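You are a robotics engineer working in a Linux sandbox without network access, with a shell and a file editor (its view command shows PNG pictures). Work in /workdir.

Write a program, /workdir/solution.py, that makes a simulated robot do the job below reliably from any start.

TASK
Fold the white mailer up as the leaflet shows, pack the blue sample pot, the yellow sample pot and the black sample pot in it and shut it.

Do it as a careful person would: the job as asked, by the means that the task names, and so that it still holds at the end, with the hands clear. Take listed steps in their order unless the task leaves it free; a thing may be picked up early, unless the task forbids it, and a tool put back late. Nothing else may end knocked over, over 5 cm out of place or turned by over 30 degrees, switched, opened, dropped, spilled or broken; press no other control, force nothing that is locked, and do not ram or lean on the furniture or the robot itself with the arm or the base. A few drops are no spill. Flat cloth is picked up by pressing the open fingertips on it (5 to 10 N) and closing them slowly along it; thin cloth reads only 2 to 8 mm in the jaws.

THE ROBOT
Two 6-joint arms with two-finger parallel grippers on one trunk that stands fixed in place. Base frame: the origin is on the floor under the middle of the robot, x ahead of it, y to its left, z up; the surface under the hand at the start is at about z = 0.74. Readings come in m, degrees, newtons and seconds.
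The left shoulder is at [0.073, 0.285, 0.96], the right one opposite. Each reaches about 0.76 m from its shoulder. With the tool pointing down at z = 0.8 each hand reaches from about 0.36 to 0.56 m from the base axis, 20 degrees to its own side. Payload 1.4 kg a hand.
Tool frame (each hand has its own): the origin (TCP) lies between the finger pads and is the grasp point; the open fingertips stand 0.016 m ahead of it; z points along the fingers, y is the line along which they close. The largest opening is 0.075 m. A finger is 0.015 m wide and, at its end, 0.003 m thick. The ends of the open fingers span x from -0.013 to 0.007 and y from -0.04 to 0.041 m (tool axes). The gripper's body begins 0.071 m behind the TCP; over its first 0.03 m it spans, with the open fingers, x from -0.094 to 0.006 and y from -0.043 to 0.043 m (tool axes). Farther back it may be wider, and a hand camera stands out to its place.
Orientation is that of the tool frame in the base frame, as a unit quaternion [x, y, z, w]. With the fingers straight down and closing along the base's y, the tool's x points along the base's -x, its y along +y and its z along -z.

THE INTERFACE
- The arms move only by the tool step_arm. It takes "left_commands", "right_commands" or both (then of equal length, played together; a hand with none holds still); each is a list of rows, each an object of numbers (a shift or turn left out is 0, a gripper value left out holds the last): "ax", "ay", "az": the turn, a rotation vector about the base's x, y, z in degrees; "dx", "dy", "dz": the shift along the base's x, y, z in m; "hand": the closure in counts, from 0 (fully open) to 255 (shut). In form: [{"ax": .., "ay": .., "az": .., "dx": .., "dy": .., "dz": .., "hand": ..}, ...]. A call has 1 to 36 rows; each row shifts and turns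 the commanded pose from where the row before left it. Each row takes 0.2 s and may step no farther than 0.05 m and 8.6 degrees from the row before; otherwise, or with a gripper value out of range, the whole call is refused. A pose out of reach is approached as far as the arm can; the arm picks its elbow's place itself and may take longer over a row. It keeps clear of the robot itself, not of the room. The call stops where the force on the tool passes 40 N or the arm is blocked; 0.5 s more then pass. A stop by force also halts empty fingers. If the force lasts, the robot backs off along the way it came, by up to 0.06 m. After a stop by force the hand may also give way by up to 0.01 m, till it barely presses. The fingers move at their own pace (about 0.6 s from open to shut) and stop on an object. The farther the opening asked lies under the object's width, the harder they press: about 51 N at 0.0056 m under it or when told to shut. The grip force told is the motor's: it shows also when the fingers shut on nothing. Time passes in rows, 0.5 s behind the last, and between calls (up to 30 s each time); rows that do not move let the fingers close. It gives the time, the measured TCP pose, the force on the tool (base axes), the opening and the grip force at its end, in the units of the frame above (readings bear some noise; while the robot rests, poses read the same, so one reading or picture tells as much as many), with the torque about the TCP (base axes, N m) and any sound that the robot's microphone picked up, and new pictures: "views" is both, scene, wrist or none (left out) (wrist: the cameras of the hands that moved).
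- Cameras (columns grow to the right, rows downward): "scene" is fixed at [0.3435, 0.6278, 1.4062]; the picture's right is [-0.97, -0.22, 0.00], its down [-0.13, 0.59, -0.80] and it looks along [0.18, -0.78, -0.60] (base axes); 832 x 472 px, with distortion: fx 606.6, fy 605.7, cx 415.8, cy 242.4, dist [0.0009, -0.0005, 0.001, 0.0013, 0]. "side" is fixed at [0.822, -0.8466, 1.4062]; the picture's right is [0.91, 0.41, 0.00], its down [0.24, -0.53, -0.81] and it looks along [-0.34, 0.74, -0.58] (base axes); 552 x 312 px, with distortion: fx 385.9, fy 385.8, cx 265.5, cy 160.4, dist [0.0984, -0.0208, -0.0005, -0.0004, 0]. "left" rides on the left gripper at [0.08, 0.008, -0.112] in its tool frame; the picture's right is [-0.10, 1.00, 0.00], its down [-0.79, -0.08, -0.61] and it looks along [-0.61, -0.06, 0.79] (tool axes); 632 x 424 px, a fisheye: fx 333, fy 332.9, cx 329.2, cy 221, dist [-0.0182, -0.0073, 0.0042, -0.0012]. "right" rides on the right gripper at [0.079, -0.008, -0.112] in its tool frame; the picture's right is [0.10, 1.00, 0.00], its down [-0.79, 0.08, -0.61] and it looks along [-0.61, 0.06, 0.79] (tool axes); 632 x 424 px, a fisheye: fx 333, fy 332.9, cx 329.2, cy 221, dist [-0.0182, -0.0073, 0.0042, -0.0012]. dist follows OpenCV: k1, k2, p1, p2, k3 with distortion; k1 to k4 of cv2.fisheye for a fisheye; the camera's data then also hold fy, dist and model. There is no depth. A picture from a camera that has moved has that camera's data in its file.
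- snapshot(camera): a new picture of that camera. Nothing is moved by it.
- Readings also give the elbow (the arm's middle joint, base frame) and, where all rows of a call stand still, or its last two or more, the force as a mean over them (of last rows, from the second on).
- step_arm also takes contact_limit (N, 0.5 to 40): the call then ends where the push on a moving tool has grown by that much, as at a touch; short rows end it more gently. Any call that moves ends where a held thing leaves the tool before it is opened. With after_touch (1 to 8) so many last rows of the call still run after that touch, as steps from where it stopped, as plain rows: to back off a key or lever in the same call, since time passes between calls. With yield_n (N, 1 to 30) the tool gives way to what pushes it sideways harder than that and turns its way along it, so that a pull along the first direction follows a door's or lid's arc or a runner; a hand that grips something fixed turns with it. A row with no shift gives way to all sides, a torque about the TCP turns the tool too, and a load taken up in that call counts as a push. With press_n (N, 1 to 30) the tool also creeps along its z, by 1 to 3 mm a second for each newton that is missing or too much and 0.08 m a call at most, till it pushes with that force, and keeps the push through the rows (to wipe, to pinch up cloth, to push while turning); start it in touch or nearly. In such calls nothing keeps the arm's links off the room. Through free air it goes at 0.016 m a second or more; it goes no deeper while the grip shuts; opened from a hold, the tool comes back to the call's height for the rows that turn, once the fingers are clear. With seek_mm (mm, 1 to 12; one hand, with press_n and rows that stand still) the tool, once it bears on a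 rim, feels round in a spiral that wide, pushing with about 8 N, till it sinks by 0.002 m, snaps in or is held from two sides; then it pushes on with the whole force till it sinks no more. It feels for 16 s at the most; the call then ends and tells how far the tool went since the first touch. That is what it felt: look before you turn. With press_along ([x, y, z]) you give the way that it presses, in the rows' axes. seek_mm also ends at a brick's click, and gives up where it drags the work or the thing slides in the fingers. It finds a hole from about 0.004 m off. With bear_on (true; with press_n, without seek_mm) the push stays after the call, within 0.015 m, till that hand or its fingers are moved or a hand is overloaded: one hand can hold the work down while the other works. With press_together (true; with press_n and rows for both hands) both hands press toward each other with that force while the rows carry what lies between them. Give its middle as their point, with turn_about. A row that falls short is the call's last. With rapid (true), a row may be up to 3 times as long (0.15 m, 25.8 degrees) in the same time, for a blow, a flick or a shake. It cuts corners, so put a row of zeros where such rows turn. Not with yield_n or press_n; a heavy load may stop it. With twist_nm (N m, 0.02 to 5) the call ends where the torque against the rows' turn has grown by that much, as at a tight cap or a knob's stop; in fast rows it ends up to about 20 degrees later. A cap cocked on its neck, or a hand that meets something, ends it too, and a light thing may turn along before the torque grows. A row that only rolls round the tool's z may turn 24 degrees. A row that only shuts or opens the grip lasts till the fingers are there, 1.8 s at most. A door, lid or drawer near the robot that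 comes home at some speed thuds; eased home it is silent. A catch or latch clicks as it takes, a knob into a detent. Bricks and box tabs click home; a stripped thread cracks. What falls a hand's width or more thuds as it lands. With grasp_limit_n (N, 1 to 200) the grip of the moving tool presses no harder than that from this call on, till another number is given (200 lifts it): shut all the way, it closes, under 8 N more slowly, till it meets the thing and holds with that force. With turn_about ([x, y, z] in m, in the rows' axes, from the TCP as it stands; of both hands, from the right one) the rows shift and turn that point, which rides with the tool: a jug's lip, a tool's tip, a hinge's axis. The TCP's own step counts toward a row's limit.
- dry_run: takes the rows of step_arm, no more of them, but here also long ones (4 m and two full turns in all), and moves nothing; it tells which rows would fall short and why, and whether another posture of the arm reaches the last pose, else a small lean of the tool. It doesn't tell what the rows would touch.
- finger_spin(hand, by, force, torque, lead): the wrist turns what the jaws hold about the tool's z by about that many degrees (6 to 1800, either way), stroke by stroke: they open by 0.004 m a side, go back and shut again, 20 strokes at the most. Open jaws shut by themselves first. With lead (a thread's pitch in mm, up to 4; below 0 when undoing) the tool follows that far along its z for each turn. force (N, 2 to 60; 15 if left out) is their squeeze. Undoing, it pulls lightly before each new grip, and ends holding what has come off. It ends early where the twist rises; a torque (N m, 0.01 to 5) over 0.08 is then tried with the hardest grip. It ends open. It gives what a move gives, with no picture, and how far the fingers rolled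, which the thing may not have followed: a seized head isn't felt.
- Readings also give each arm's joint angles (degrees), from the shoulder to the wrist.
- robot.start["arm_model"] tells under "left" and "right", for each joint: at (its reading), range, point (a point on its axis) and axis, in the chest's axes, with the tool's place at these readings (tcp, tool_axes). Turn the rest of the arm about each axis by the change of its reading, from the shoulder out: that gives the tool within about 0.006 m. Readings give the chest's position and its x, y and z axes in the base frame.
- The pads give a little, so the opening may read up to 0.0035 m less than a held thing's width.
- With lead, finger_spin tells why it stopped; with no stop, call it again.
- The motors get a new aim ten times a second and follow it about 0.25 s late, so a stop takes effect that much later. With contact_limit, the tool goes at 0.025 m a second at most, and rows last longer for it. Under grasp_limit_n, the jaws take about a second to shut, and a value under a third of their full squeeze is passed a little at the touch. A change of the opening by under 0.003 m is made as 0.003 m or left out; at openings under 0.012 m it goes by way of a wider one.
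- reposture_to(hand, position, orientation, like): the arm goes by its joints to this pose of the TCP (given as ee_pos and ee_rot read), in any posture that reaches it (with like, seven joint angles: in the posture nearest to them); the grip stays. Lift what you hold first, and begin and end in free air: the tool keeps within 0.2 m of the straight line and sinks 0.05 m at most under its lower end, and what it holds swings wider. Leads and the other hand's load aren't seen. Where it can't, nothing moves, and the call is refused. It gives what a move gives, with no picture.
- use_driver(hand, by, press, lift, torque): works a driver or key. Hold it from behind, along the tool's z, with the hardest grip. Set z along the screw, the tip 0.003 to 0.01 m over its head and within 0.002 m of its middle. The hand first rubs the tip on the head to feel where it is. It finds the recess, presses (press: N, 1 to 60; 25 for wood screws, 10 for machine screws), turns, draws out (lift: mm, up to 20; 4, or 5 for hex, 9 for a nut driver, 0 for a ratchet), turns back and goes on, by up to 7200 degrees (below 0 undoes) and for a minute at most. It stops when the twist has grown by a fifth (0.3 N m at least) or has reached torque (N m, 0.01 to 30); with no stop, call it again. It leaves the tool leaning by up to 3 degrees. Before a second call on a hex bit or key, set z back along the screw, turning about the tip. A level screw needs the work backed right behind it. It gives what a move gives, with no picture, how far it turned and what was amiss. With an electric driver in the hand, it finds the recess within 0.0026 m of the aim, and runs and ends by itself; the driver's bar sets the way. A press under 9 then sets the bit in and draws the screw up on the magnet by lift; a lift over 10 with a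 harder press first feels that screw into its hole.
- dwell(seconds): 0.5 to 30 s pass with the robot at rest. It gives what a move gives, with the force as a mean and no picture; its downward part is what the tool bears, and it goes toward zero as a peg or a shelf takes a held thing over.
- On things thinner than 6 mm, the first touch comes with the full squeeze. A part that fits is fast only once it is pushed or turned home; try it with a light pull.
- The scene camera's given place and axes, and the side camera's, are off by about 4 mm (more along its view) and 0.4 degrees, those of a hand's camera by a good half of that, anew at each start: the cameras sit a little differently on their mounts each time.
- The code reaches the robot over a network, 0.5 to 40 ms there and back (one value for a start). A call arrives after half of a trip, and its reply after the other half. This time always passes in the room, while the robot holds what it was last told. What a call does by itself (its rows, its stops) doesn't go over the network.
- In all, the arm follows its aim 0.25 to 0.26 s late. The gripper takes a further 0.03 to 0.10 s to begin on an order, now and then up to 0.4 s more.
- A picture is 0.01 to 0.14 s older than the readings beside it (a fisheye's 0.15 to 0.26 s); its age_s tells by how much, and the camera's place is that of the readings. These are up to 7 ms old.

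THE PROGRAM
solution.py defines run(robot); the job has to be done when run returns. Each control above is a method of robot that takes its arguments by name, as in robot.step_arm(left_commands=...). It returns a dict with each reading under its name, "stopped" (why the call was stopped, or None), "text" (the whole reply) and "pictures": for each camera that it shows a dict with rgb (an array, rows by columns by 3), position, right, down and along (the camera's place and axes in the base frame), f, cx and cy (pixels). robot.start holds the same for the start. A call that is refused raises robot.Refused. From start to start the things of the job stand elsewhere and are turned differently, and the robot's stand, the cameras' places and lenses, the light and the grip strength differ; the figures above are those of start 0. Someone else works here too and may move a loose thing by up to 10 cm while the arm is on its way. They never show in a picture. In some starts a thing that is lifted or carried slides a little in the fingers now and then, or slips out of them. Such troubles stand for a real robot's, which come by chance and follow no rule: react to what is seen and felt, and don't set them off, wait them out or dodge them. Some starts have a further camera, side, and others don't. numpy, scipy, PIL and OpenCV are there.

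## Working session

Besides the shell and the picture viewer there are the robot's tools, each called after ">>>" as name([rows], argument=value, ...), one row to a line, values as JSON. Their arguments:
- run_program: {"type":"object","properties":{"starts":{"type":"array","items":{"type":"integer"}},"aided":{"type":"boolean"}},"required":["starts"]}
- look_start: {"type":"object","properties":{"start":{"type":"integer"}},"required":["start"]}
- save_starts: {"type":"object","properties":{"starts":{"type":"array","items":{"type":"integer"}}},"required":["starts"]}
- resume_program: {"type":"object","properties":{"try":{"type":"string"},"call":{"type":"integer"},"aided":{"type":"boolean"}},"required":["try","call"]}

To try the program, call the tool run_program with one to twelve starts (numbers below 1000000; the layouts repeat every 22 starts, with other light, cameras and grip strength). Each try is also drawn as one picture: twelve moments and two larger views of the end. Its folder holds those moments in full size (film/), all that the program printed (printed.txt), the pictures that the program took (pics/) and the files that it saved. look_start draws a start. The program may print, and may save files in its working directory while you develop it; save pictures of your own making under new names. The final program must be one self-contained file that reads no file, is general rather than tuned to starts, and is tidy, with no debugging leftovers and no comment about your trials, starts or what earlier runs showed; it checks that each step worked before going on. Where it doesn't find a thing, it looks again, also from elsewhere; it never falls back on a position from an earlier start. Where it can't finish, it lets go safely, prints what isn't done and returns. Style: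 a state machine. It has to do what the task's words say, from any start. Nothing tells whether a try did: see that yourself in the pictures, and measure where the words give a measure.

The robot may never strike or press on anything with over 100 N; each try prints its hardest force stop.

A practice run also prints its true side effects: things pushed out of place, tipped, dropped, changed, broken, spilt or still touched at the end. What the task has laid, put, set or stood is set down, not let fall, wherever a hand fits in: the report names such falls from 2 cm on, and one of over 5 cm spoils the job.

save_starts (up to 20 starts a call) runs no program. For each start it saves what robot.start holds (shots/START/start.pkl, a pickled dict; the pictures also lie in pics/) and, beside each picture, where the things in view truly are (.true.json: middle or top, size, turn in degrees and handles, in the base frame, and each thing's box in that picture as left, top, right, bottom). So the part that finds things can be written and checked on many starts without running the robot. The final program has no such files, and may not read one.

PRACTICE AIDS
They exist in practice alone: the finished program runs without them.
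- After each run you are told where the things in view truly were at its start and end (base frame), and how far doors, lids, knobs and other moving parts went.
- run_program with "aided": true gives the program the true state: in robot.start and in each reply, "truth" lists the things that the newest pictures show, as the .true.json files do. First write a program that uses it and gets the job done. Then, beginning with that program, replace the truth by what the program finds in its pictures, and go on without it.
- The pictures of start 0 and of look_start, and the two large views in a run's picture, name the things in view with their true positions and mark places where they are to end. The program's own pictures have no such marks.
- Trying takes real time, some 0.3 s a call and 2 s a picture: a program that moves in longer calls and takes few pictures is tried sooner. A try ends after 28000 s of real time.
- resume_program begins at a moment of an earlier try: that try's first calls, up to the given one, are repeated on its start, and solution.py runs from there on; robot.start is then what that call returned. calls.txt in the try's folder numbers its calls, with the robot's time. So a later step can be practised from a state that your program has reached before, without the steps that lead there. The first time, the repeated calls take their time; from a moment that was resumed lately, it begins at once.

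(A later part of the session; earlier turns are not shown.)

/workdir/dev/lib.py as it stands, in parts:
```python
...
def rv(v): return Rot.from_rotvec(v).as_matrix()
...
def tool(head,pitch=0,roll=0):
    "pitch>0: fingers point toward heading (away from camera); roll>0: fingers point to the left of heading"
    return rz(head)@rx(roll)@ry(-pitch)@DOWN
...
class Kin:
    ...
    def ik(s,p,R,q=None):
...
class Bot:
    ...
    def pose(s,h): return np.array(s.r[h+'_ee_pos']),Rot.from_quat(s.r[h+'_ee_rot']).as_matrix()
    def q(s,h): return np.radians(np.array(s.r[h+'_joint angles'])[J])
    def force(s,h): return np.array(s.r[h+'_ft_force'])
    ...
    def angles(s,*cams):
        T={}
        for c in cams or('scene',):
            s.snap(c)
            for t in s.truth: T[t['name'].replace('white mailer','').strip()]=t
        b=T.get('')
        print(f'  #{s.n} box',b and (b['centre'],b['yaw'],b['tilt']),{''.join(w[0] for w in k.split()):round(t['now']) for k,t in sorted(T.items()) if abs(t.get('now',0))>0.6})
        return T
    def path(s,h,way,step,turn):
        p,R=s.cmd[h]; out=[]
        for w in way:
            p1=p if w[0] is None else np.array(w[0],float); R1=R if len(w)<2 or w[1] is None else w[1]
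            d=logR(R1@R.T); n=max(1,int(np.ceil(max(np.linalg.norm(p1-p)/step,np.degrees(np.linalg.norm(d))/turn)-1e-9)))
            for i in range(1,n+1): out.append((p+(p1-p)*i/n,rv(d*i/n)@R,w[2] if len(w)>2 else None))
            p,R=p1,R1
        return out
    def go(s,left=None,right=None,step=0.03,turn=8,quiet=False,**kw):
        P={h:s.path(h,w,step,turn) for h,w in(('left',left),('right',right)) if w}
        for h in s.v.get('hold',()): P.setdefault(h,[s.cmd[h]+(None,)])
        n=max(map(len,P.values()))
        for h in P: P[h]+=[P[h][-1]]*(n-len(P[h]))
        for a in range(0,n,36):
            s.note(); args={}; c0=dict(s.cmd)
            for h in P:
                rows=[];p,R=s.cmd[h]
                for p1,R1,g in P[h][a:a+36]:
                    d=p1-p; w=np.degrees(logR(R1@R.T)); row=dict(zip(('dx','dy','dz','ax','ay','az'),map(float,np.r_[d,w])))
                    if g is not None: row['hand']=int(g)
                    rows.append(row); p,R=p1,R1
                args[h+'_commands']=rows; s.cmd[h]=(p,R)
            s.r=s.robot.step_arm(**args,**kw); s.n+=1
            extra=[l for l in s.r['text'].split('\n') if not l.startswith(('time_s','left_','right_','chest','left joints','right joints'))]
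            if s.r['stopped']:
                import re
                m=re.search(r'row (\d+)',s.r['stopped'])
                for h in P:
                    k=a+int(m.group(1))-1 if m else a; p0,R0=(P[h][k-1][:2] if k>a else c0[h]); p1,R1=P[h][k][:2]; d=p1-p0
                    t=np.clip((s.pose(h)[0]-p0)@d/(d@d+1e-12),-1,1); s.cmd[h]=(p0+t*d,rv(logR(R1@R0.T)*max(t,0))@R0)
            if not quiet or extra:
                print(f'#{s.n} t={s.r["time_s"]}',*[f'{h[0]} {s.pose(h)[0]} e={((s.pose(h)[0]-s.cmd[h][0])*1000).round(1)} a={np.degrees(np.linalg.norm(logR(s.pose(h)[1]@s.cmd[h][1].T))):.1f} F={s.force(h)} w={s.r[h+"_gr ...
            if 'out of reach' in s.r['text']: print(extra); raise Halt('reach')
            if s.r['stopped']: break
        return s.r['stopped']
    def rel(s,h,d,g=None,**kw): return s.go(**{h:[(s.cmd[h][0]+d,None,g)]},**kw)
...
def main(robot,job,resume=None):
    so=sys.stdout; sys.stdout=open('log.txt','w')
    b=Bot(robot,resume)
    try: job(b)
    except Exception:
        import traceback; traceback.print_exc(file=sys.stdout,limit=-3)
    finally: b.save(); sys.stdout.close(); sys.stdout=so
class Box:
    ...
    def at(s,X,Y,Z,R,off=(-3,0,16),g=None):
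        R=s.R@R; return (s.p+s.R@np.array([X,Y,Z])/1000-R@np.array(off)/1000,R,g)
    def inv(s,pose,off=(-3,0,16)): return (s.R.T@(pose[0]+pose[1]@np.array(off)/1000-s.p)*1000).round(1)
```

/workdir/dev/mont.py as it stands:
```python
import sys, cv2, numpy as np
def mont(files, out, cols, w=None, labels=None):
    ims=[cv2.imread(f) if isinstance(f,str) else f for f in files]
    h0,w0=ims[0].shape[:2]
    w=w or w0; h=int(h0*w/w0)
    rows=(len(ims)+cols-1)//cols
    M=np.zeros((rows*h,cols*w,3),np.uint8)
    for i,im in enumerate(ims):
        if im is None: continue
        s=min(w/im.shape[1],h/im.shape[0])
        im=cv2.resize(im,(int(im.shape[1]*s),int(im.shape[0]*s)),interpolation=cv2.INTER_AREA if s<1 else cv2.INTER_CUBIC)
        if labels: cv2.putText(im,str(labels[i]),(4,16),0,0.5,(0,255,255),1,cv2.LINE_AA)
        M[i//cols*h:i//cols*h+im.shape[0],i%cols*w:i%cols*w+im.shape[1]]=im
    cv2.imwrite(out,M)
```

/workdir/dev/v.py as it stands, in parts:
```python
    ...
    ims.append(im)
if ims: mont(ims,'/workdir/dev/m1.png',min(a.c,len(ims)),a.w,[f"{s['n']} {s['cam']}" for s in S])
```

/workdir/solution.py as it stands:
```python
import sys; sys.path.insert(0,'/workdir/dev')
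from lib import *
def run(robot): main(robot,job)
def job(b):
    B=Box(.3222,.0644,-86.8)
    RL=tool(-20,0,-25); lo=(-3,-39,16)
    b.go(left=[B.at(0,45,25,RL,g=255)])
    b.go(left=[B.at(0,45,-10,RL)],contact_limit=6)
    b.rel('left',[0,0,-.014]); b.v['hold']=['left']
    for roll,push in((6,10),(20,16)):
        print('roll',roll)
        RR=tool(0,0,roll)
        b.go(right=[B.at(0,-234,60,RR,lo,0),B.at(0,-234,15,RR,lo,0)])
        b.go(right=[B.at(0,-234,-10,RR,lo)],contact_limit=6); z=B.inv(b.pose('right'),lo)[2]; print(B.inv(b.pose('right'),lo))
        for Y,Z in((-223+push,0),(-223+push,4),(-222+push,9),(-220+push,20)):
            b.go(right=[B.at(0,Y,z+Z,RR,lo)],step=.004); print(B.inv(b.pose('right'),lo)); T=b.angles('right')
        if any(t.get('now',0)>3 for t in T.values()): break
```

```bash
cd /workdir; dev/v.py -s=-2: -c 2 -w 500
```

```text
/workdir/runs/008_start2
#1 t=2.0 l [0.3183 0.1172 0.7806] e=[-0.5  0.5  1.1] a=0.4 F=[-3.2 -0.5  1.7] w=0.0
#2 t=3.8 l [0.3191 0.1164 0.7603] e=[ 0.3 -0.3 -0. ] a=0.3 F=[-0.7 -0.8  0.2] w=0.0 stopped in row 2 (left hand): touch
#3 t=4.5 l [0.3187 0.1151 0.7592] e=[-0.1 -1.6 12.9] a=0.6 F=[1.8 1.4 7.6] w=0.0
roll 6
#4 t=8.0 r [ 0.3316 -0.1326  0.777 ] e=[ 1.4 -0.3  2. ] a=0.3 F=[0.5 0.1 2.7] w=0.075 l [0.3188 0.1154 0.7591] e=[ 0.  -1.3 12.8] a=0.7 F=[0.3 1.2 8. ] w=0.0
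#5 t=9.7 r [ 0.3299 -0.1336  0.7602] e=[-0.3 -1.3 -0. ] a=0.3 F=[0.4 0.  0.1] w=0.075 l [0.317  0.1162 0.7604] e=[-1.8 -0.5 14.1] a=1.1 F=[ 0.   0.  -0.1] w=0.0 stopped in row 1 (right hand): touch
[  -0.5 -235.3    0.3]
#6 t=11.4 r [ 0.3286 -0.1124  0.7607] e=[-0.4 -1.   0.4] a=0.3 F=[-3.4 -3.3  1.7] w=0.075 l [0.317  0.1162 0.7604] e=[-1.8 -0.5 14.1] a=1.1 F=[ 0.1 -0.7 -0.2] w=0.0
[  -0.6 -214.     0.7]
  #7 box ([0.324, 0.074, 0.742], -87.0, 0) {}
#8 t=12.1 r [ 0.3286 -0.1138  0.7621] e=[-0.4 -2.4 -2.2] a=0.5 F=[-4.2 -1.9  0. ] w=0.075 l [0.317  0.1162 0.7603] e=[-1.8 -0.5 14. ] a=1.1 F=[ 0.4 -0.3  0.3] w=0.0
[  -0.9 -215.4    2.1]
  #9 box ([0.324, 0.074, 0.742], -87.0, 0) {}
#10 t=13.1 r [ 0.3277 -0.1122  0.7652] e=[-1.3 -1.8 -4.1] a=0.3 F=[ 0.6  0.7 -2.4] w=0.075 l [0.317  0.1162 0.7603] e=[-1.8 -0.5 14. ] a=1.1 F=[ 0.7 -0.6  0. ] w=0.0
[  -1.5 -213.8    5.3]
  #11 box ([0.324, 0.074, 0.742], -87.0, 0) {}
#12 t=14.2 r [ 0.3278 -0.1106  0.7768] e=[-1.1 -2.2 -3.5] a=0.3 F=[ 1.9 -0.3 -3.5] w=0.075 l [0.317  0.1162 0.7603] e=[-1.8 -0.5 14. ] a=1.1 F=[ 0.   0.1 -0.1] w=0.0
[  -1.3 -212.2   16.9]
  #13 box ([0.324, 0.074, 0.742], -87.0, 0) {}
roll 20
#14 t=15.5 r [ 0.3308 -0.1383  0.7854] e=[ 0.3 -0.   2. ] a=0.3 F=[-3.3 -0.2  2.1] w=0.075 l [0.317  0.1163 0.7603] e=[-1.8 -0.4 14. ] a=1.1 F=[-0.7  0.1 -0.5] w=0.0
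#15 t=17.1 r [ 0.33   -0.1382  0.7685] e=[-0.5  0.1 -0. ] a=0.2 F=[-0.5  0.1  0.6] w=0.075 l [0.3167 0.1164 0.7604] e=[-2.1 -0.3 14.1] a=1.2 F=[-0.3  0.1  0.2] w=0.0 stopped in row 1 (right hand): touch
[  -0.6 -233.9    0.2]
#16 t=19.0 r [ 0.3286 -0.1161  0.7679] e=[-0.4 -4.8 -0.7] a=1.2 F=[-0.7 -1.6  2.5] w=0.075 l [0.3167 0.1164 0.7604] e=[-2.1 -0.3 14.1] a=1.2 F=[-1.  -0.9  0.2] w=0.0
[  -0.7 -212.4    0.2]
  #17 box ([0.324, 0.075, 0.742], -88.0, 0) {}
#18 t=19.8 r [ 0.3285 -0.1157  0.7684] e=[-0.5 -4.4 -4.2] a=1.1 F=[-0.5 -0.9 -1.7] w=0.075 l [0.3167 0.1164 0.7604] e=[-2.1 -0.3 14.1] a=1.2 F=[ 0.7 -0.1 -0.1] w=0.0
[  -0.8 -211.9    0.6]
  #19 box ([0.324, 0.076, 0.741], -88.0, 0) {}
#20 t=20.7 r [ 0.3282 -0.1146  0.7715] e=[-0.8 -4.3 -6.1] a=1.1 F=[-2.3 -2.6 -1.1] w=0.075 l [0.3167 0.1164 0.7604] e=[-2.1 -0.3 14.1] a=1.2 F=[ 0.1 -0.1 -0.5] w=0.0
[  -1.1 -210.8    3.7]
  #21 box ([0.324, 0.077, 0.742], -88.0, 0) {}
#22 t=21.8 r [ 0.3285 -0.1115  0.7827] e=[-0.4 -3.2 -5.9] a=0.9 F=[-0.5 -0.1 -1.3] w=0.075 l [0.3167 0.1164 0.7604] e=[-2.1 -0.3 14.1] a=1.2 F=[-0.4  0.3  0.1] w=0.0
[  -0.6 -207.6   14.8]
  #23 box ([0.324, 0.077, 0.742], -88.0, 0) {}
```

```bash
cd /workdir; python3 - <<'E'
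s=open('solution.py').read()
s=s.replace("    b.rel('left',[0,0,-.014]); b.v['hold']=['left']\n","    b.go(left=[(None,)]*3,press_n=14,press_along=[0,0,-1],bear_on=True)\n").replace("T=b.angles('right')","T=b.angles('right'); print(b.pose('left')[0],b.force('left'))")
open('solution.py','w').write(s)
E
```

```text
(no output)
```

>>> run_program(starts=[2], aided=true)

```text
start 2: the program ran to its end; ended at 15 s after 13 calls; force stops 0; side effects: sample box is still touched; sample box right inner is still touched; picture: runs/009_start2/film.png
truly, at the start (base frame, m): white mailer middle [0.322, 0.064, 0.741], turned -87.0 degrees; blue sample pot middle [0.557, 0.288, 0.752], turned 170.0 degrees; white mailer inside top [0.326, 0.065, 0.743], turned -87.0 degrees; yellow sample pot middle [0.468, -0.166, 0.752], turned -47.0 degrees; black sample pot middle [0.585, -0.104, 0.752], turned 18.0 degrees; white mailer left outer wall middle [0.315, 0.189, 0.741], turned to 0.0 degrees (shut 90.0, open 0.0); white mailer left wall top middle [0.313, 0.224, 0.741], turned to 0.0 degrees (shut 90.0, open 0.0); white mailer left front ear middle [0.224, 0.176, 0.741], turned to -0.0 degrees (shut 90.0, open 0.0); white mailer front wall middle [0.23, 0.059, 0.741], turned to 0.0 degrees (shut 90.0, open 0.0); white mailer left inner wall middle [0.311, 0.258, 0.741], turned to 0.0 degrees (shut 90.0, open 0.0); white mailer left back ear middle [0.407, 0.187, 0.741], turned to 0.0 degrees (shut 90.0, open 0.0); white mailer back wall middle [0.415, 0.07, 0.741], turned to -0.0 degrees (shut 90.0, open 0.0); white mailer left lid wing middle [0.501, 0.18, 0.741], turned to 0.0 degrees (shut 90.0, open 0.0); white mailer right outer wall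 middle [0.329, -0.06, 0.741], turned to 0.0 degrees (shut 90.0, open 0.0); white mailer right front ear middle [0.237, -0.058, 0.741], turned to -0.0 degrees (shut 90.0, open 0.0); white mailer lid middle [0.506, 0.075, 0.741], turned to -0.0 degrees (shut 90.0, open 0.0)
truly, at the end (base frame, m): white mailer middle [0.322, 0.064, 0.741], turned -87.0 degrees; blue sample pot middle [0.557, 0.288, 0.752], turned 170.0 degrees; white mailer inside top [0.326, 0.064, 0.743], turned -87.0 degrees; yellow sample pot middle [0.468, -0.166, 0.752], turned -47.0 degrees; black sample pot middle [0.585, -0.104, 0.752], turned 18.0 degrees; white mailer right inner wall middle [0.333, -0.129, 0.752], turned to 2.0 degrees (shut 90.0, open 0.0); white mailer right wall top middle [0.331, -0.095, 0.747], turned to 2.4 degrees (shut 90.0, open 0.0); white mailer right outer wall middle [0.329, -0.061, 0.744], turned to 4.4 degrees (shut 90.0, open 0.0); white mailer left outer wall middle [0.315, 0.189, 0.741], turned to 0.0 degrees (shut 90.0, open 0.0); white mailer front wall middle [0.23, 0.059, 0.741], turned to 0.0 degrees (shut 90.0, open 0.0); white mailer back wall middle [0.415, 0.069, 0.741], turned to 0.0 degrees (shut 90.0, open 0.0); white mailer left wall top middle [0.313, 0.224, 0.742], turned to -0.0 degrees (shut 90.0, open 0.0); white mailer left front ear middle [0.224, 0.176, 0.741], turned to 0.0 degrees (shut 90.0, open 0.0); white mailer left back ear middle [0.407, 0.186, 0.741], turned to 0.0 degrees (shut 90.0, open 0.0); white mailer right front ear middle [0.237, -0.058, 0.742], turned to 0.0 degrees (shut 90.0, open 0.0); white mailer right back ear middle [0.42, -0.048, 0.742], turned to 0.0 degrees (shut 90.0, open 0.0)
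truly, parts that move: white mailer left outer wall turns from 90 (shut) to 0 (open) degrees: 0 at the start, 0 to 0 on the way, 0 at the end; white mailer left wall top turns from 90 (shut) to 0 (open) degrees: 0 at the start, 0 to 0 on the way, -0 at the end; white mailer left front ear turns from 90 (shut) to 0 (open) degrees: -0 at the start, -0 to -0 on the way, 0 at the end; white mailer front wall turns from 90 (shut) to 0 (open) degrees: 0 at the start, 0 to 0 on the way, 0 at the end; white mailer left inner wall turns from 90 (shut) to 0 (open) degrees: 0 at the start, 0 to 0 on the way, -0 at the end; white mailer left back ear turns from 90 (shut) to 0 (open) degrees: 0 at the start, 0 to 0 on the way, 0 at the end; white mailer back wall turns from 90 (shut) to 0 (open) degrees: -0 at the start, -0 to -0 on the way, 0 at the end; white mailer left lid wing turns from 90 (shut) to 0 (open) degrees: 0 at the start, 0 to 0 on the way, 0 at the end
```

```bash
cd /workdir; dev/v.py -s=-2: -c 2 -w 500
```

```text
/workdir/runs/009_start2
#1 t=2.0 l [0.3183 0.1172 0.7806] e=[-0.5  0.5  1.1] a=0.4 F=[-3.2 -0.5  1.7] w=0.0
#2 t=3.8 l [0.3191 0.1164 0.7603] e=[ 0.3 -0.3 -0. ] a=0.3 F=[-0.7 -0.8  0.2] w=0.0 stopped in row 2 (left hand): touch
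#3 t=4.9 l [0.3189 0.1155 0.759 ] e=[ 0.1 -1.2 -1.3] a=0.7 F=[-1.4  2.3  9.6] w=0.0
roll 6
#4 t=8.4 r [ 0.3302 -0.1321  0.7773] e=[0.  0.2 2.3] a=0.3 F=[-5.3 -2.8  1.6] w=0.075
#5 t=10.1 r [ 0.3301 -0.1326  0.7605] e=[-0.1 -0.3 -0. ] a=0.2 F=[ 0.2 -0.4  0.1] w=0.075 stopped in row 1 (right hand): touch
[  -0.2 -234.3    0.6]
#6 t=11.8 r [ 0.3291 -0.1213  0.7599] e=[ 0.1 -9.9 -0.7] a=1.4 F=[-1.3 -3.5  1.1] w=0.075
[  -0.5 -223.4    0.8]
  #7 box ([0.322, 0.064, 0.741], -87.0, 0) {}
[0.3189 0.1156 0.7583] [-1.1  5.6 15.8]
#8 t=12.5 r [ 0.3291 -0.1211  0.7611] e=[ 0.1 -9.7 -3.5] a=1.5 F=[ 0.6 -3.5 -1.3] w=0.075
[  -0.5 -223.2    2.1]
  #9 box ([0.322, 0.064, 0.741], -87.0, 0) {}
[0.3189 0.1156 0.7583] [-1.1  5.8 16.2]
#10 t=13.4 r [ 0.329  -0.1212  0.7632] e=[  0.  -10.8  -6.4] a=1.9 F=[ 1.2 -1.6 -2.8] w=0.075
[  -0.5 -223.4    4.4]
  #11 box ([0.322, 0.064, 0.741], -87.0, 0) {'row': 1}
[0.3189 0.1156 0.7583] [-1.2  4.4 16.1]
#12 t=14.6 r [ 0.3289 -0.1204  0.7748] e=[  0.  -12.   -5.8] a=2.3 F=[ 0.7 -2.5 -0.8] w=0.075
[  -0.5 -222.8   16.3]
  #13 box ([0.322, 0.064, 0.741], -87.0, 0) {'riw': 2, 'row': 4, 'rwt': 2}
[0.3189 0.1156 0.7583] [-1.3  5.4 15.4]
```

```bash
cd /workdir; cat > solution.py <<'E'
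import sys; sys.path.insert(0,'/workdir/dev')
from lib import *
def run(robot): main(robot,job,('009_start2',13))
def job(b):
    B=Box(.3222,.0644,-86.8); lo=(-3,-39,16)
    arc=lambda a,r:(0,-93-r*np.cos(np.radians(a)),r*np.sin(np.radians(a)))
    for a,r,roll in((18,118,15),(30,112,30),(45,105,45)):
        b.go(right=[B.at(*arc(a,r),tool(0,0,roll),lo)],step=.01); b.angles('right')
    b.go(right=[B.at(0,-250,70,tool(0,0,45),lo)],step=.015); b.angles('right')
    b.robot.dwell(seconds=5); b.n+=1; b.angles('right')
E
```

```text
(no output)
```

>>> resume_program(try="009_start2", call=13, aided=true)

```text
start 2: the program ran to its end; ended at 25 s after 10 calls; force stops 0; side effects: sample box is still touched; picture: runs/010_start2/film.png
truly, at the start (base frame, m): white mailer middle [0.322, 0.064, 0.741], turned -87.0 degrees; blue sample pot middle [0.557, 0.288, 0.752], turned 170.0 degrees; white mailer inside top [0.326, 0.065, 0.743], turned -87.0 degrees; yellow sample pot middle [0.468, -0.166, 0.752], turned -47.0 degrees; black sample pot middle [0.585, -0.104, 0.752], turned 18.0 degrees; white mailer left outer wall middle [0.315, 0.189, 0.741], turned to 0.0 degrees (shut 90.0, open 0.0); white mailer left wall top middle [0.313, 0.224, 0.741], turned to 0.0 degrees (shut 90.0, open 0.0); white mailer left front ear middle [0.224, 0.176, 0.741], turned to -0.0 degrees (shut 90.0, open 0.0); white mailer front wall middle [0.23, 0.059, 0.741], turned to 0.0 degrees (shut 90.0, open 0.0); white mailer left inner wall middle [0.311, 0.258, 0.741], turned to 0.0 degrees (shut 90.0, open 0.0); white mailer left back ear middle [0.407, 0.187, 0.741], turned to 0.0 degrees (shut 90.0, open 0.0); white mailer back wall middle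 [0.415, 0.07, 0.741], turned to -0.0 degrees (shut 90.0, open 0.0); white mailer left lid wing middle [0.501, 0.18, 0.741], turned to 0.0 degrees (shut 90.0, open 0.0); white mailer right outer wall middle [0.329, -0.06, 0.741], turned to 0.0 degrees (shut 90.0, open 0.0); white mailer right front ear middle [0.237, -0.058, 0.741], turned to -0.0 degrees (shut 90.0, open 0.0); white mailer lid middle [0.506, 0.075, 0.741], turned to -0.0 degrees (shut 90.0, open 0.0)
truly, at the end (base frame, m): white mailer middle [0.322, 0.064, 0.741], turned -87.0 degrees; blue sample pot middle [0.557, 0.288, 0.752], turned 170.0 degrees; white mailer inside top [0.326, 0.064, 0.743], turned -87.0 degrees; yellow sample pot middle [0.468, -0.166, 0.752], turned -47.0 degrees; black sample pot middle [0.585, -0.104, 0.752], turned 18.0 degrees; white mailer left outer wall middle [0.315, 0.189, 0.741], turned to 0.0 degrees (shut 90.0, open 0.0); white mailer right inner wall middle [0.333, -0.126, 0.758], turned to 5.8 degrees (shut 90.0, open 0.0); white mailer front wall middle [0.23, 0.059, 0.741], turned to 0.0 degrees (shut 90.0, open 0.0); white mailer back wall middle [0.415, 0.069, 0.741], turned to 0.0 degrees (shut 90.0, open 0.0); white mailer left wall top middle [0.313, 0.224, 0.742], turned to -0.0 degrees (shut 90.0, open 0.0); white mailer left front ear middle [0.224, 0.176, 0.742], turned to 0.0 degrees (shut 90.0, open 0.0); white mailer left back ear middle [0.407, 0.186, 0.741], turned to 0.0 degrees (shut 90.0, open 0.0); white mailer right wall top middle [0.331, -0.095, 0.743], turned to 21.2 degrees (shut 90.0, open 0.0); white mailer left inner wall middle [0.311, 0.258, 0.742], turned to -0.0 degrees (shut 90.0, open 0.0); white mailer right outer wall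 middle [0.329, -0.061, 0.742], turned to 0.0 degrees (shut 90.0, open 0.0); white mailer right front ear middle [0.237, -0.058, 0.742], turned to 0.0 degrees (shut 90.0, open 0.0)
truly, parts that move: white mailer left outer wall turns from 90 (shut) to 0 (open) degrees: 0 at the start, 0 to 0 on the way, 0 at the end; white mailer left wall top turns from 90 (shut) to 0 (open) degrees: 0 at the start, 0 to 0 on the way, -0 at the end; white mailer left front ear turns from 90 (shut) to 0 (open) degrees: -0 at the start, -0 to -0 on the way, 0 at the end; white mailer front wall turns from 90 (shut) to 0 (open) degrees: 0 at the start, 0 to 0 on the way, 0 at the end; white mailer left inner wall turns from 90 (shut) to 0 (open) degrees: 0 at the start, 0 to 0 on the way, -0 at the end; white mailer left back ear turns from 90 (shut) to 0 (open) degrees: 0 at the start, 0 to 0 on the way, 0 at the end; white mailer back wall turns from 90 (shut) to 0 (open) degrees: -0 at the start, -0 to -0 on the way, 0 at the end; white mailer left lid wing turns from 90 (shut) to 0 (open) degrees: 0 at the start, 0 to 0 on the way, 0 at the end
```

```bash
cd /workdir; dev/v.py -s=0:4 -c 2 -w 500
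```

```text
/workdir/runs/010_start2
#14 t=15.7 r [ 0.3294 -0.1197  0.7962] e=[  0.6 -12.5  -5.8] a=3.2 F=[ 3.7 -0.8  0.1] w=0.075
  #15 box ([0.322, 0.064, 0.741], -87.0, 0) {'riw': 6, 'row': 8, 'rwt': 6}
#16 t=17.0 r [ 0.3295 -0.1171  0.8201] e=[  1.1 -17.4  -9.3] a=5.1 F=[ 4.5 -3.5  0.1] w=0.075
  #17 box ([0.322, 0.064, 0.741], -87.0, 0) {'riw': 13, 'row': 9, 'rwt': 14}
#18 t=18.1 r [ 0.3285 -0.0907  0.8485] e=[ 0.9 -4.2 -4.6] a=1.6 F=[ 1.4 -2.   1. ] w=0.075
  #19 box ([0.322, 0.064, 0.741], -87.0, 0) {'riw': 22, 'row': 4, 'rwt': 52}
#20 t=19.8 r [ 0.332  -0.1693  0.8472] e=[-0.3 -0.2 -1.7] a=0.3 F=[-2.1  1.   0.2] w=0.075
  #21 box ([0.322, 0.064, 0.741], -87.0, 0) {'riw': 6, 'rwt': 21}
  #23 box ([0.322, 0.064, 0.741], -87.0, 0) {'riw': 6, 'rwt': 21}
```

View /workdir/dev/m1.png

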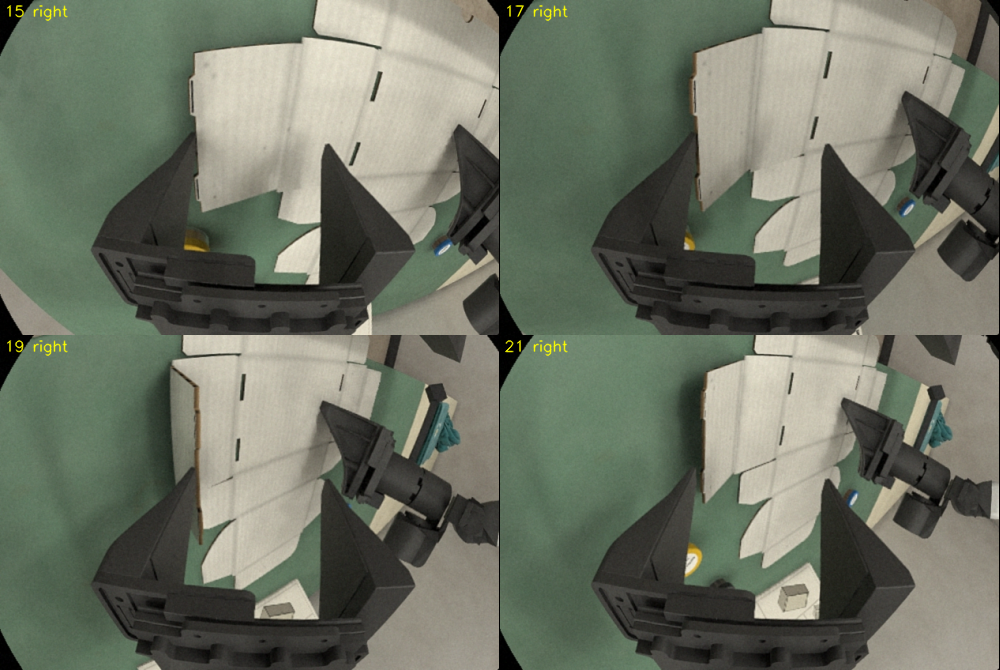

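```bash
cd /workdir; cat > solution.py <<'E'
import sys; sys.path.insert(0,'/workdir/dev')
from lib import *
def run(robot): main(robot,job)
def job(b):
    B=Box(.3222,.0644,-86.8); lo=(-3,39,16)
    RL=tool(-20,0,-30)
    b.go(left=[B.at(30,60,25,RL,g=255)])
    b.go(left=[B.at(30,60,-10,RL)],contact_limit=6)
    b.go(left=[(None,)]*3,press_n=14,press_along=[0,0,-1],bear_on=True)
    arc=lambda a,r:(-61.5-r*np.cos(np.radians(a)),-55,1.5+r*np.sin(np.radians(a)))
    R=tool(90,15,-12)
    b.go(right=[B.at(-134,-155,90,R,lo,0),B.at(-134,-55,20,R,lo,0),B.at(-134,-55,-3,R,lo,0)])
    b.go(right=[B.at(-114,-55,-3,R,lo)]+[B.at(*arc(a,r),R,lo) for a,r in((10,52),(25,52),(40,50),(60,48))],step=.01); b.angles('right')
    b.go(right=[B.at(-140,-55,70,R,lo)]); b.angles('right')
    R=tool(90,15,-25)
    b.go(right=[B.at(-150,-55,70,R,g=255),B.at(-145,-55,8,R,g=255)]); b.angles('right')
    for top in(85,115,145,165):
        b.go(right=[B.at(*arc(a,48),R) for a in list(range(10,top,15))+[top]]); b.angles('right')
        b.go(right=[B.at(*arc(a,48),R) for a in list(range(top,10,-15))+[10]]); b.angles('right')
    b.go(right=[B.at(*arc(a,48),R) for a in list(range(10,top,15))+[top]]); b.robot.dwell(seconds=20); b.n+=1; b.angles('right')
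    b.go(right=[B.at(*arc(a,48),R) for a in list(range(top,10,-15))+[10]]); b.angles('right')
    b.robot.dwell(seconds=20); b.n+=1; b.angles('right')
E
```

```text
(no output)
```

>>> run_program(starts=[2], aided=true)

```text
start 2: the program ran to its end; ended at 9 s after 4 calls; force stops 0; side effects: sample box is still touched; picture: runs/011_start2/film.png
truly, at the start (base frame, m): white mailer middle [0.322, 0.064, 0.741], turned -87.0 degrees; blue sample pot middle [0.557, 0.288, 0.752], turned 170.0 degrees; white mailer inside top [0.326, 0.065, 0.743], turned -87.0 degrees; yellow sample pot middle [0.468, -0.166, 0.752], turned -47.0 degrees; black sample pot middle [0.585, -0.104, 0.752], turned 18.0 degrees; white mailer left outer wall middle [0.315, 0.189, 0.741], turned to 0.0 degrees (shut 90.0, open 0.0); white mailer left wall top middle [0.313, 0.224, 0.741], turned to 0.0 degrees (shut 90.0, open 0.0); white mailer left front ear middle [0.224, 0.176, 0.741], turned to -0.0 degrees (shut 90.0, open 0.0); white mailer front wall middle [0.23, 0.059, 0.741], turned to 0.0 degrees (shut 90.0, open 0.0); white mailer left inner wall middle [0.311, 0.258, 0.741], turned to 0.0 degrees (shut 90.0, open 0.0); white mailer left back ear middle [0.407, 0.187, 0.741], turned to 0.0 degrees (shut 90.0, open 0.0); white mailer back wall middle [0.415, 0.07, 0.741], turned to -0.0 degrees (shut 90.0, open 0.0); white mailer left lid wing middle [0.501, 0.18, 0.741], turned to 0.0 degrees (shut 90.0, open 0.0); white mailer right outer wall middle [0.329, -0.06, 0.741], turned to 0.0 degrees (shut 90.0, open 0.0); white mailer right front ear middle [0.237, -0.058, 0.741], turned to -0.0 degrees (shut 90.0, open 0.0); white mailer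 lid middle [0.506, 0.075, 0.741], turned to -0.0 degrees (shut 90.0, open 0.0)
truly, at the end (base frame, m): white mailer middle [0.322, 0.064, 0.741], turned -87.0 degrees; blue sample pot middle [0.557, 0.288, 0.752], turned 170.0 degrees; white mailer inside top [0.326, 0.064, 0.743], turned -87.0 degrees; yellow sample pot middle [0.468, -0.166, 0.752], turned -47.0 degrees; black sample pot middle [0.585, -0.104, 0.752], turned 18.0 degrees; white mailer left outer wall middle [0.315, 0.189, 0.741], turned to 0.0 degrees (shut 90.0, open 0.0); white mailer left back ear middle [0.407, 0.186, 0.741], turned to 0.0 degrees (shut 90.0, open 0.0); white mailer right front ear middle [0.237, -0.058, 0.742], turned to -0.0 degrees (shut 90.0, open 0.0); white mailer back wall middle [0.415, 0.069, 0.741], turned to 0.0 degrees (shut 90.0, open 0.0); white mailer left wall top middle [0.313, 0.224, 0.742], turned to -0.0 degrees (shut 90.0, open 0.0); white mailer left inner wall middle [0.311, 0.258, 0.742], turned to -0.0 degrees (shut 90.0, open 0.0); white mailer left front ear middle [0.224, 0.176, 0.741], turned to 0.0 degrees (shut 90.0, open 0.0); white mailer right outer wall middle [0.329, -0.061, 0.742], turned to 0.0 degrees (shut 90.0, open 0.0); white mailer right wall top middle [0.331, -0.096, 0.742], turned to -0.0 degrees (shut 90.0, open 0.0); white mailer front wall middle [0.23, 0.059, 0.742], turned to 0.0 degrees (shut 90.0, open 0.0); white mailer right inner wall middle [0.333, -0.13, 0.742], turned to -0.0 degrees (shut 90.0, open 0.0)
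truly, parts that move: white mailer left outer wall turns from 90 (shut) to 0 (open) degrees: 0 at the start, 0 to 0 on the way, 0 at the end; white mailer left wall top turns from 90 (shut) to 0 (open) degrees: 0 at the start, 0 to 0 on the way, -0 at the end; white mailer left front ear turns from 90 (shut) to 0 (open) degrees: -0 at the start, -0 to -0 on the way, 0 at the end; white mailer front wall turns from 90 (shut) to 0 (open) degrees: 0 at the start, 0 to 0 on the way, 0 at the end; white mailer left inner wall turns from 90 (shut) to 0 (open) degrees: 0 at the start, 0 to 0 on the way, -0 at the end; white mailer left back ear turns from 90 (shut) to 0 (open) degrees: 0 at the start, 0 to 0 on the way, 0 at the end; white mailer back wall turns from 90 (shut) to 0 (open) degrees: -0 at the start, -0 to -0 on the way, 0 at the end; white mailer left lid wing turns from 90 (shut) to 0 (open) degrees: 0 at the start, 0 to 0 on the way, 0 at the end
```

```bash
cd /workdir; dev/v.py -s=0:12:2 -c 3 -w 450
```

```text
/workdir/runs/011_start2
#1 t=2.1 l [0.3468 0.1353 0.7798] e=[-1.4  0.8  0.9] a=0.2 F=[-5.2 -1.1  2.1] w=0.0
#2 t=3.9 l [0.3477 0.1349 0.76  ] e=[-0.5  0.4 -0. ] a=0.5 F=[-0.5 -0.7  0.3] w=0.0 stopped in row 2 (left hand): touch
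#3 t=5.0 l [0.347  0.1339 0.7588] e=[-1.2 -0.6 -1.2] a=1.1 F=[-5.3  3.2 10.4] w=0.0
#4 t=8.6 r [ 0.2297 -0.0696  0.8278] e=[  2.8 -66.5  68.3] a=0.3 F=[-0.3 -3.5  1.9] w=0.075 right hand out of reach, approached as far as the arm can: row 15 (row 15: the arm would meet the robot's body; short by 0.006 m and 0.0 degrees)
["right hand out of reach, approached as far as the arm can: row 15 (row 15: the arm would meet the robot's body; short by 0.006 m and 0.0 degrees)"]
Traceback (most recent call last):
  File "/workdir/dev/lib.py", line 118, in main
    try: job(b)
         ~~~^^^
  File "solution.py", line 12, in job
    b.go(right=[B.at(-134,-155,90,R,lo,0),B.at(-134,-55,20,R,lo,0),B.at(-134,-55,-3,R,lo,0)])
    ~~~~^^^^^^^^^^^^^^^^^^^^^^^^^^^^^^^^^^^^^^^^^^^^^^^^^^^^^^^^^^^^^^^^^^^^^^^^^^^^^^^^^^^^^
  File "/workdir/dev/lib.py", line 109, in go
    if 'out of reach' in s.r['text']: print(extra); raise Halt('reach')
                                                    ^^^^^^^^^^^^^^^^^^^
lib.Halt: reach
```

View /workdir/dev/m1.png

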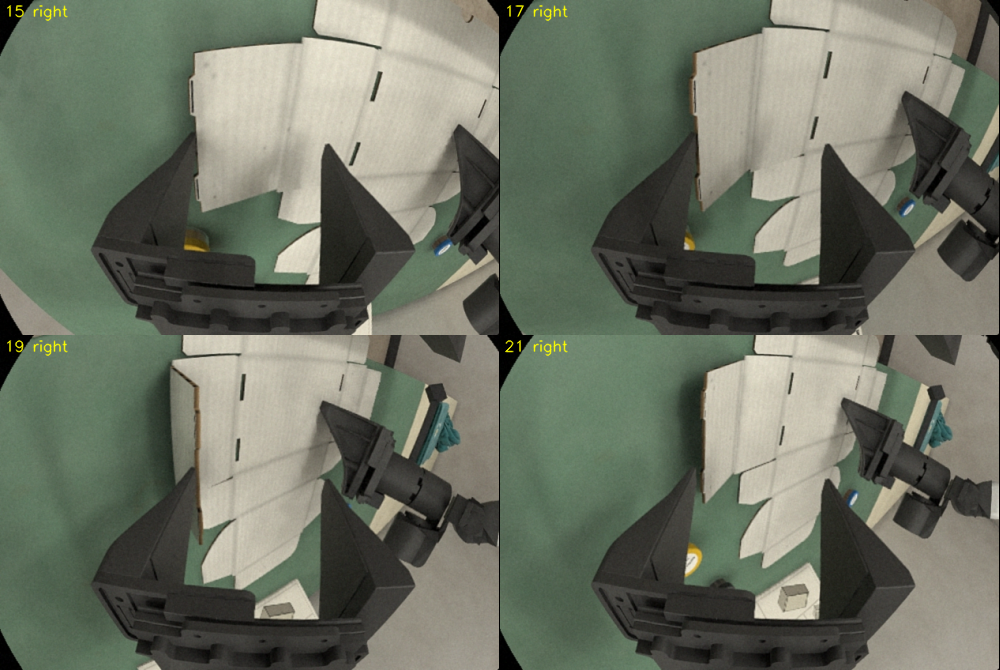

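```bash
cd /workdir; cat >> dev/lib.py <<'E'
def true_box(T):
    T={t['name'].replace('white mailer','').strip():t for t in T}; m=T['']; c=np.array(m['centre'][:2]); num=den=0
    piv={'back wall':(61.5,0),'front wall':(-61.5,0),'left outer wall':(0,93.2),'right outer wall':(0,-93.2)}
    a0=np.radians(m['yaw']+90); z=0
    for k,v in piv.items():
        if k in T: d=np.array(T[k]['pivot'][:2])-c; z+=complex(*d)*np.conj(complex(*v))
    a=a0+0.5*np.angle(z*np.exp(-1j*a0)) if z else a0
    return Box(c[0],c[1],np.degrees(a)-90)
E
python3 - <<'E'
s=open('/workdir/solution.py').read()
s=s.replace("Box(.3222,.0644,-86.8)","true_box(b.r['truth'])").replace("B.at(-134,-55,-3,R,lo,0)])","]); b.go(right=[B.at(-134,-55,-10,R,lo,0)],contact_limit=6); z=B.inv(b.pose('right'),lo)[2]").replace("B.at(-114,-55,-3,R,lo)","B.at(-112,-55,z,R,lo)").replace("B.at(-134,-155,90,R,lo,0),","B.at(-134,-105,90,R,lo,0),")
open('/workdir/solution.py','w').write(s)
E
sed -i "s/^if ims: mont/import os\nif not ims and os.path.exists('\/workdir\/dev\/m1.png'): os.remove('\/workdir\/dev\/m1.png')\nif ims: mont/" dev/v.py
```

```text
(no output)
```

>>> run_program(starts=[4], aided=true)

```text
start 4: the program ran to its end; ended at 2 s after 1 calls; force stops 0; side effects: none; picture: runs/012_start4/film.png
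truly, at the start (base frame, m): white mailer middle [0.427, -0.021, 0.741], turned -105.0 degrees; blue sample pot middle [0.575, 0.373, 0.752], turned 164.0 degrees; white mailer inside top [0.431, -0.022, 0.743], turned -105.0 degrees; yellow sample pot middle [0.455, -0.353, 0.752], turned 140.0 degrees; black sample pot middle [0.515, -0.263, 0.752], turned 137.0 degrees; white mailer right inner wall middle [0.377, -0.209, 0.741], turned to 0.0 degrees (shut 90.0, open 0.0); white mailer right wall top middle [0.386, -0.176, 0.741], turned to 0.0 degrees (shut 90.0, open 0.0); white mailer left front ear middle [0.369, 0.116, 0.741], turned to -0.0 degrees (shut 90.0, open 0.0); white mailer right outer wall middle [0.395, -0.142, 0.741], turned to 0.0 degrees (shut 90.0, open 0.0); white mailer right front ear middle [0.308, -0.111, 0.741], turned to -0.0 degrees (shut 90.0, open 0.0); white mailer front wall middle [0.338, 0.003, 0.741], turned to 0.0 degrees (shut 90.0, open 0.0); white mailer right back ear middle [0.486, -0.158, 0.741], turned to 0.0 degrees (shut 90.0, open 0.0); white mailer left outer wall middle [0.459, 0.1, 0.741], turned to 0.0 degrees (shut 90.0, open 0.0); white mailer left wall top middle [0.468, 0.133, 0.741], turned to 0.0 degrees (shut 90.0, open 0.0); white mailer left inner wall middle [0.477, 0.166, 0.741], turned to 0.0 degrees (shut 90.0, open 0.0); white mailer back wall middle [0.517, -0.045, 0.741], turned to -0.0 degrees (shut 90.0, open 0.0)
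truly, at the end (base frame, m): white mailer middle [0.427, -0.021, 0.741], turned -105.0 degrees; blue sample pot middle [0.575, 0.373, 0.752], turned 164.0 degrees; white mailer inside top [0.431, -0.022, 0.743], turned -105.0 degrees; yellow sample pot middle [0.455, -0.353, 0.752], turned 140.0 degrees; black sample pot middle [0.515, -0.263, 0.752], turned 137.0 degrees; white mailer left outer wall middle [0.459, 0.1, 0.741], turned to 0.0 degrees (shut 90.0, open 0.0); white mailer left back ear middle [0.546, 0.069, 0.741], turned to 0.0 degrees (shut 90.0, open 0.0); white mailer left wall top middle [0.468, 0.133, 0.741], turned to 0.0 degrees (shut 90.0, open 0.0); white mailer back wall middle [0.517, -0.045, 0.741], turned to -0.0 degrees (shut 90.0, open 0.0); white mailer left front ear middle [0.369, 0.116, 0.741], turned to -0.0 degrees (shut 90.0, open 0.0); white mailer left inner wall middle [0.477, 0.166, 0.741], turned to 0.0 degrees (shut 90.0, open 0.0); white mailer front wall middle [0.338, 0.003, 0.741], turned to 0.0 degrees (shut 90.0, open 0.0); white mailer left lid wing middle [0.633, 0.033, 0.741], turned to 0.0 degrees (shut 90.0, open 0.0); white mailer lid middle [0.606, -0.069, 0.741], turned to -0.0 degrees (shut 90.0, open 0.0); white mailer right outer wall middle [0.395, -0.142, 0.741], turned to 0.0 degrees (shut 90.0, open 0.0); white mailer right back ear middle [0.486, -0.158, 0.741], turned to 0.0 degrees (shut 90.0, open 0.0)
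truly, parts that move: white mailer right inner wall turns from 90 (shut) to 0 (open) degrees: 0 at the start, 0 to 0 on the way, 0 at the end; white mailer right wall top turns from 90 (shut) to 0 (open) degrees: 0 at the start, 0 to 0 on the way, 0 at the end; white mailer left front ear turns from 90 (shut) to 0 (open) degrees: -0 at the start, -0 to -0 on the way, -0 at the end; white mailer right outer wall turns from 90 (shut) to 0 (open) degrees: 0 at the start, 0 to 0 on the way, 0 at the end; white mailer right front ear turns from 90 (shut) to 0 (open) degrees: -0 at the start, -0 to -0 on the way, -0 at the end; white mailer front wall turns from 90 (shut) to 0 (open) degrees: 0 at the start, 0 to 0 on the way, 0 at the end; white mailer right back ear turns from 90 (shut) to 0 (open) degrees: 0 at the start, 0 to 0 on the way, 0 at the end; white mailer left outer wall turns from 90 (shut) to 0 (open) degrees: 0 at the start, 0 to 0 on the way, 0 at the end
```

```bash
cd /workdir; dev/v.py -s=0:12:2 -c 3 -w 450
```

```text
/workdir/runs/012_start4
#1 t=2.4 l [0.4627 0.0399 0.7927] e=[-10.9   2.4  13.8] a=3.6 F=[ 1.1 -2.3  0.2] w=0.0 left hand out of reach, approached as far as the arm can: row 9 (row 9: joint 4 at its end (1 is at the shoulder); short by 0.018 m and 3.0 degrees)
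['left hand out of reach, approached as far as the arm can: row 9 (row 9: joint 4 at its end (1 is at the shoulder); short by 0.018 m and 3.0 degrees)']
Traceback (most recent call last):
  File "/workdir/dev/lib.py", line 118, in main
    try: job(b)
         ~~~^^^
  File "solution.py", line 7, in job
    b.go(left=[B.at(30,60,25,RL,g=255)])
    ~~~~^^^^^^^^^^^^^^^^^^^^^^^^^^^^^^^^
  File "/workdir/dev/lib.py", line 109, in go
    if 'out of reach' in s.r['text']: print(extra); raise Halt('reach')
                                                    ^^^^^^^^^^^^^^^^^^^
lib.Halt: reach
```

View /workdir/dev/m1.png

```text
The path /workdir/dev/m1.png does not exist. Please provide a valid path.
```

```bash
cd /workdir; cat > dev/reach.py <<'E'
import sys; sys.path.insert(0,'/workdir/dev')
from lib import *
st=pickle.load(open('/workdir/shots/4/start.pkl','rb')); K=Kin(st,'right')
for z in(.74,.80,.86,.92,.98):
    print('tip z',z,end=': ')
    for pitch in(-30,-15,0,15,30,45,60):
        R=tool(0,pitch); ok=[]
        q=None
        for r in np.arange(.14,.74,.01):
            q1,e,m=K.ik(np.array([.06+r,-.3,z])-R@[0,0,.016],R,q)
            if e<1e-4 and m>2: ok.append(r); q=q1
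        print(pitch,(round(min(ok),2),round(max(ok),2)) if ok else None,end=' ')
    print()
E
python3 dev/reach.py | sed 's/np.float64//g'
```

```text
tip z 0.74: -30 ((0.14), (0.34)) -15 ((0.14), (0.42)) 0 ((0.14), (0.49)) 15 ((0.14), (0.55)) 30 ((0.21), (0.62)) 45 ((0.27), (0.68)) 60 ((0.35), (0.73)) 
tip z 0.8: -30 ((0.14), (0.32)) -15 ((0.14), (0.4)) 0 ((0.14), (0.48)) 15 ((0.14), (0.55)) 30 ((0.16), (0.61)) 45 ((0.25), (0.68)) 60 ((0.32), (0.73)) 
tip z 0.86: -30 ((0.14), (0.27)) -15 ((0.14), (0.37)) 0 ((0.14), (0.46)) 15 ((0.14), (0.53)) 30 ((0.14), (0.6)) 45 ((0.15), (0.67)) 60 ((0.29), (0.73)) 
tip z 0.92: -30 ((0.14), (0.18)) -15 ((0.14), (0.3)) 0 ((0.14), (0.42)) 15 ((0.14), (0.51)) 30 ((0.14), (0.58)) 45 ((0.14), (0.65)) 60 ((0.19), (0.72)) 
tip z 0.98: -30 None -15 None 0 ((0.14), (0.34)) 15 ((0.14), (0.47)) 30 ((0.14), (0.55)) 45 ((0.14), (0.63)) 60 ((0.15), (0.7)) 
```

```bash
cd /workdir; cat > dev/fake.py <<'E'
"offline reach check of solution.py: fake.py START"
import sys; sys.path.insert(0,'/workdir/dev')
from lib import *
import lib, json, glob, runpy
class Fake:
    Refused=ValueError
    def __init__(s,i):
        s.start=pickle.load(open(f'/workdir/shots/{i}/start.pkl','rb')); T={}
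        for f in glob.glob(f'/workdir/shots/{i}/pics/*.true.json'):
            for t in json.load(open(f))['things']: T[t['name']]=t
        s.start['truth']=list(T.values()); s.r=dict(s.start); s.k={h:Kin(s.start,h) for h in('left','right')}; s.n=0; s.low=99
    def sync(s,b):
        for h in s.k:
            p,R=b.cmd[h]; s.r[h+'_ee_pos']=p; s.r[h+'_ee_rot']=Rot.from_matrix(R).as_quat(); s.r[h+'_joint angles']=np.insert(np.degrees(s.k[h].ik(p,R)[0]),2,0)
    def step_arm(s,contact_limit=None,**kw):
        s.n+=1; r=s.r=dict(s.r,stopped=None,text='')
        for h in s.k:
            p=np.array(r[h+'_ee_pos']);R=Rot.from_quat(r[h+'_ee_rot']).as_matrix(); q=np.radians(np.array(r[h+'_joint angles'])[J]); worst=(99,)
            for i,row in enumerate(kw.get(h+'_commands',[])):
                p=p+[row.get(k,0) for k in('dx','dy','dz')]; R=rv(np.radians([row.get(k,0) for k in('ax','ay','az')]))@R
                q,e,m=s.k[h].ik(p,R,q); worst=min(worst,(m-e*1000,i,np.degrees(q).round(),p))
            if worst[0]<3: print('REACH',s.n,h,worst,file=sys.stderr)
            r[h+'_ee_pos']=p; r[h+'_ee_rot']=Rot.from_matrix(R).as_quat(); r[h+'_joint angles']=np.insert(np.degrees(q),2,0)
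        return r
    def snapshot(s,camera): s.n+=1; return s.start
    def dwell(s,seconds): s.n+=1; return s.r
os.makedirs('/tmp/fake',exist_ok=True); os.chdir('/tmp/fake')
F=Fake(int(sys.argv[1])); init=Bot.__init__
def init2(s,robot,resume=None):
    init(s,robot,resume); F.n=s.n; F.sync(s); s.r=F.r
Bot.__init__=init2
runpy.run_path('/workdir/solution.py')['run'](F)
L=open('log.txt').read()
print('calls',F.n,L[L.index('Traceback'):] if 'Traceback' in L else 'ok')
E
sed -i 's/RL=tool(-20,0,-30)/RL=tool(-35,25,-10)/' solution.py; python3 dev/fake.py 4
```

```text
calls 34 ok
```

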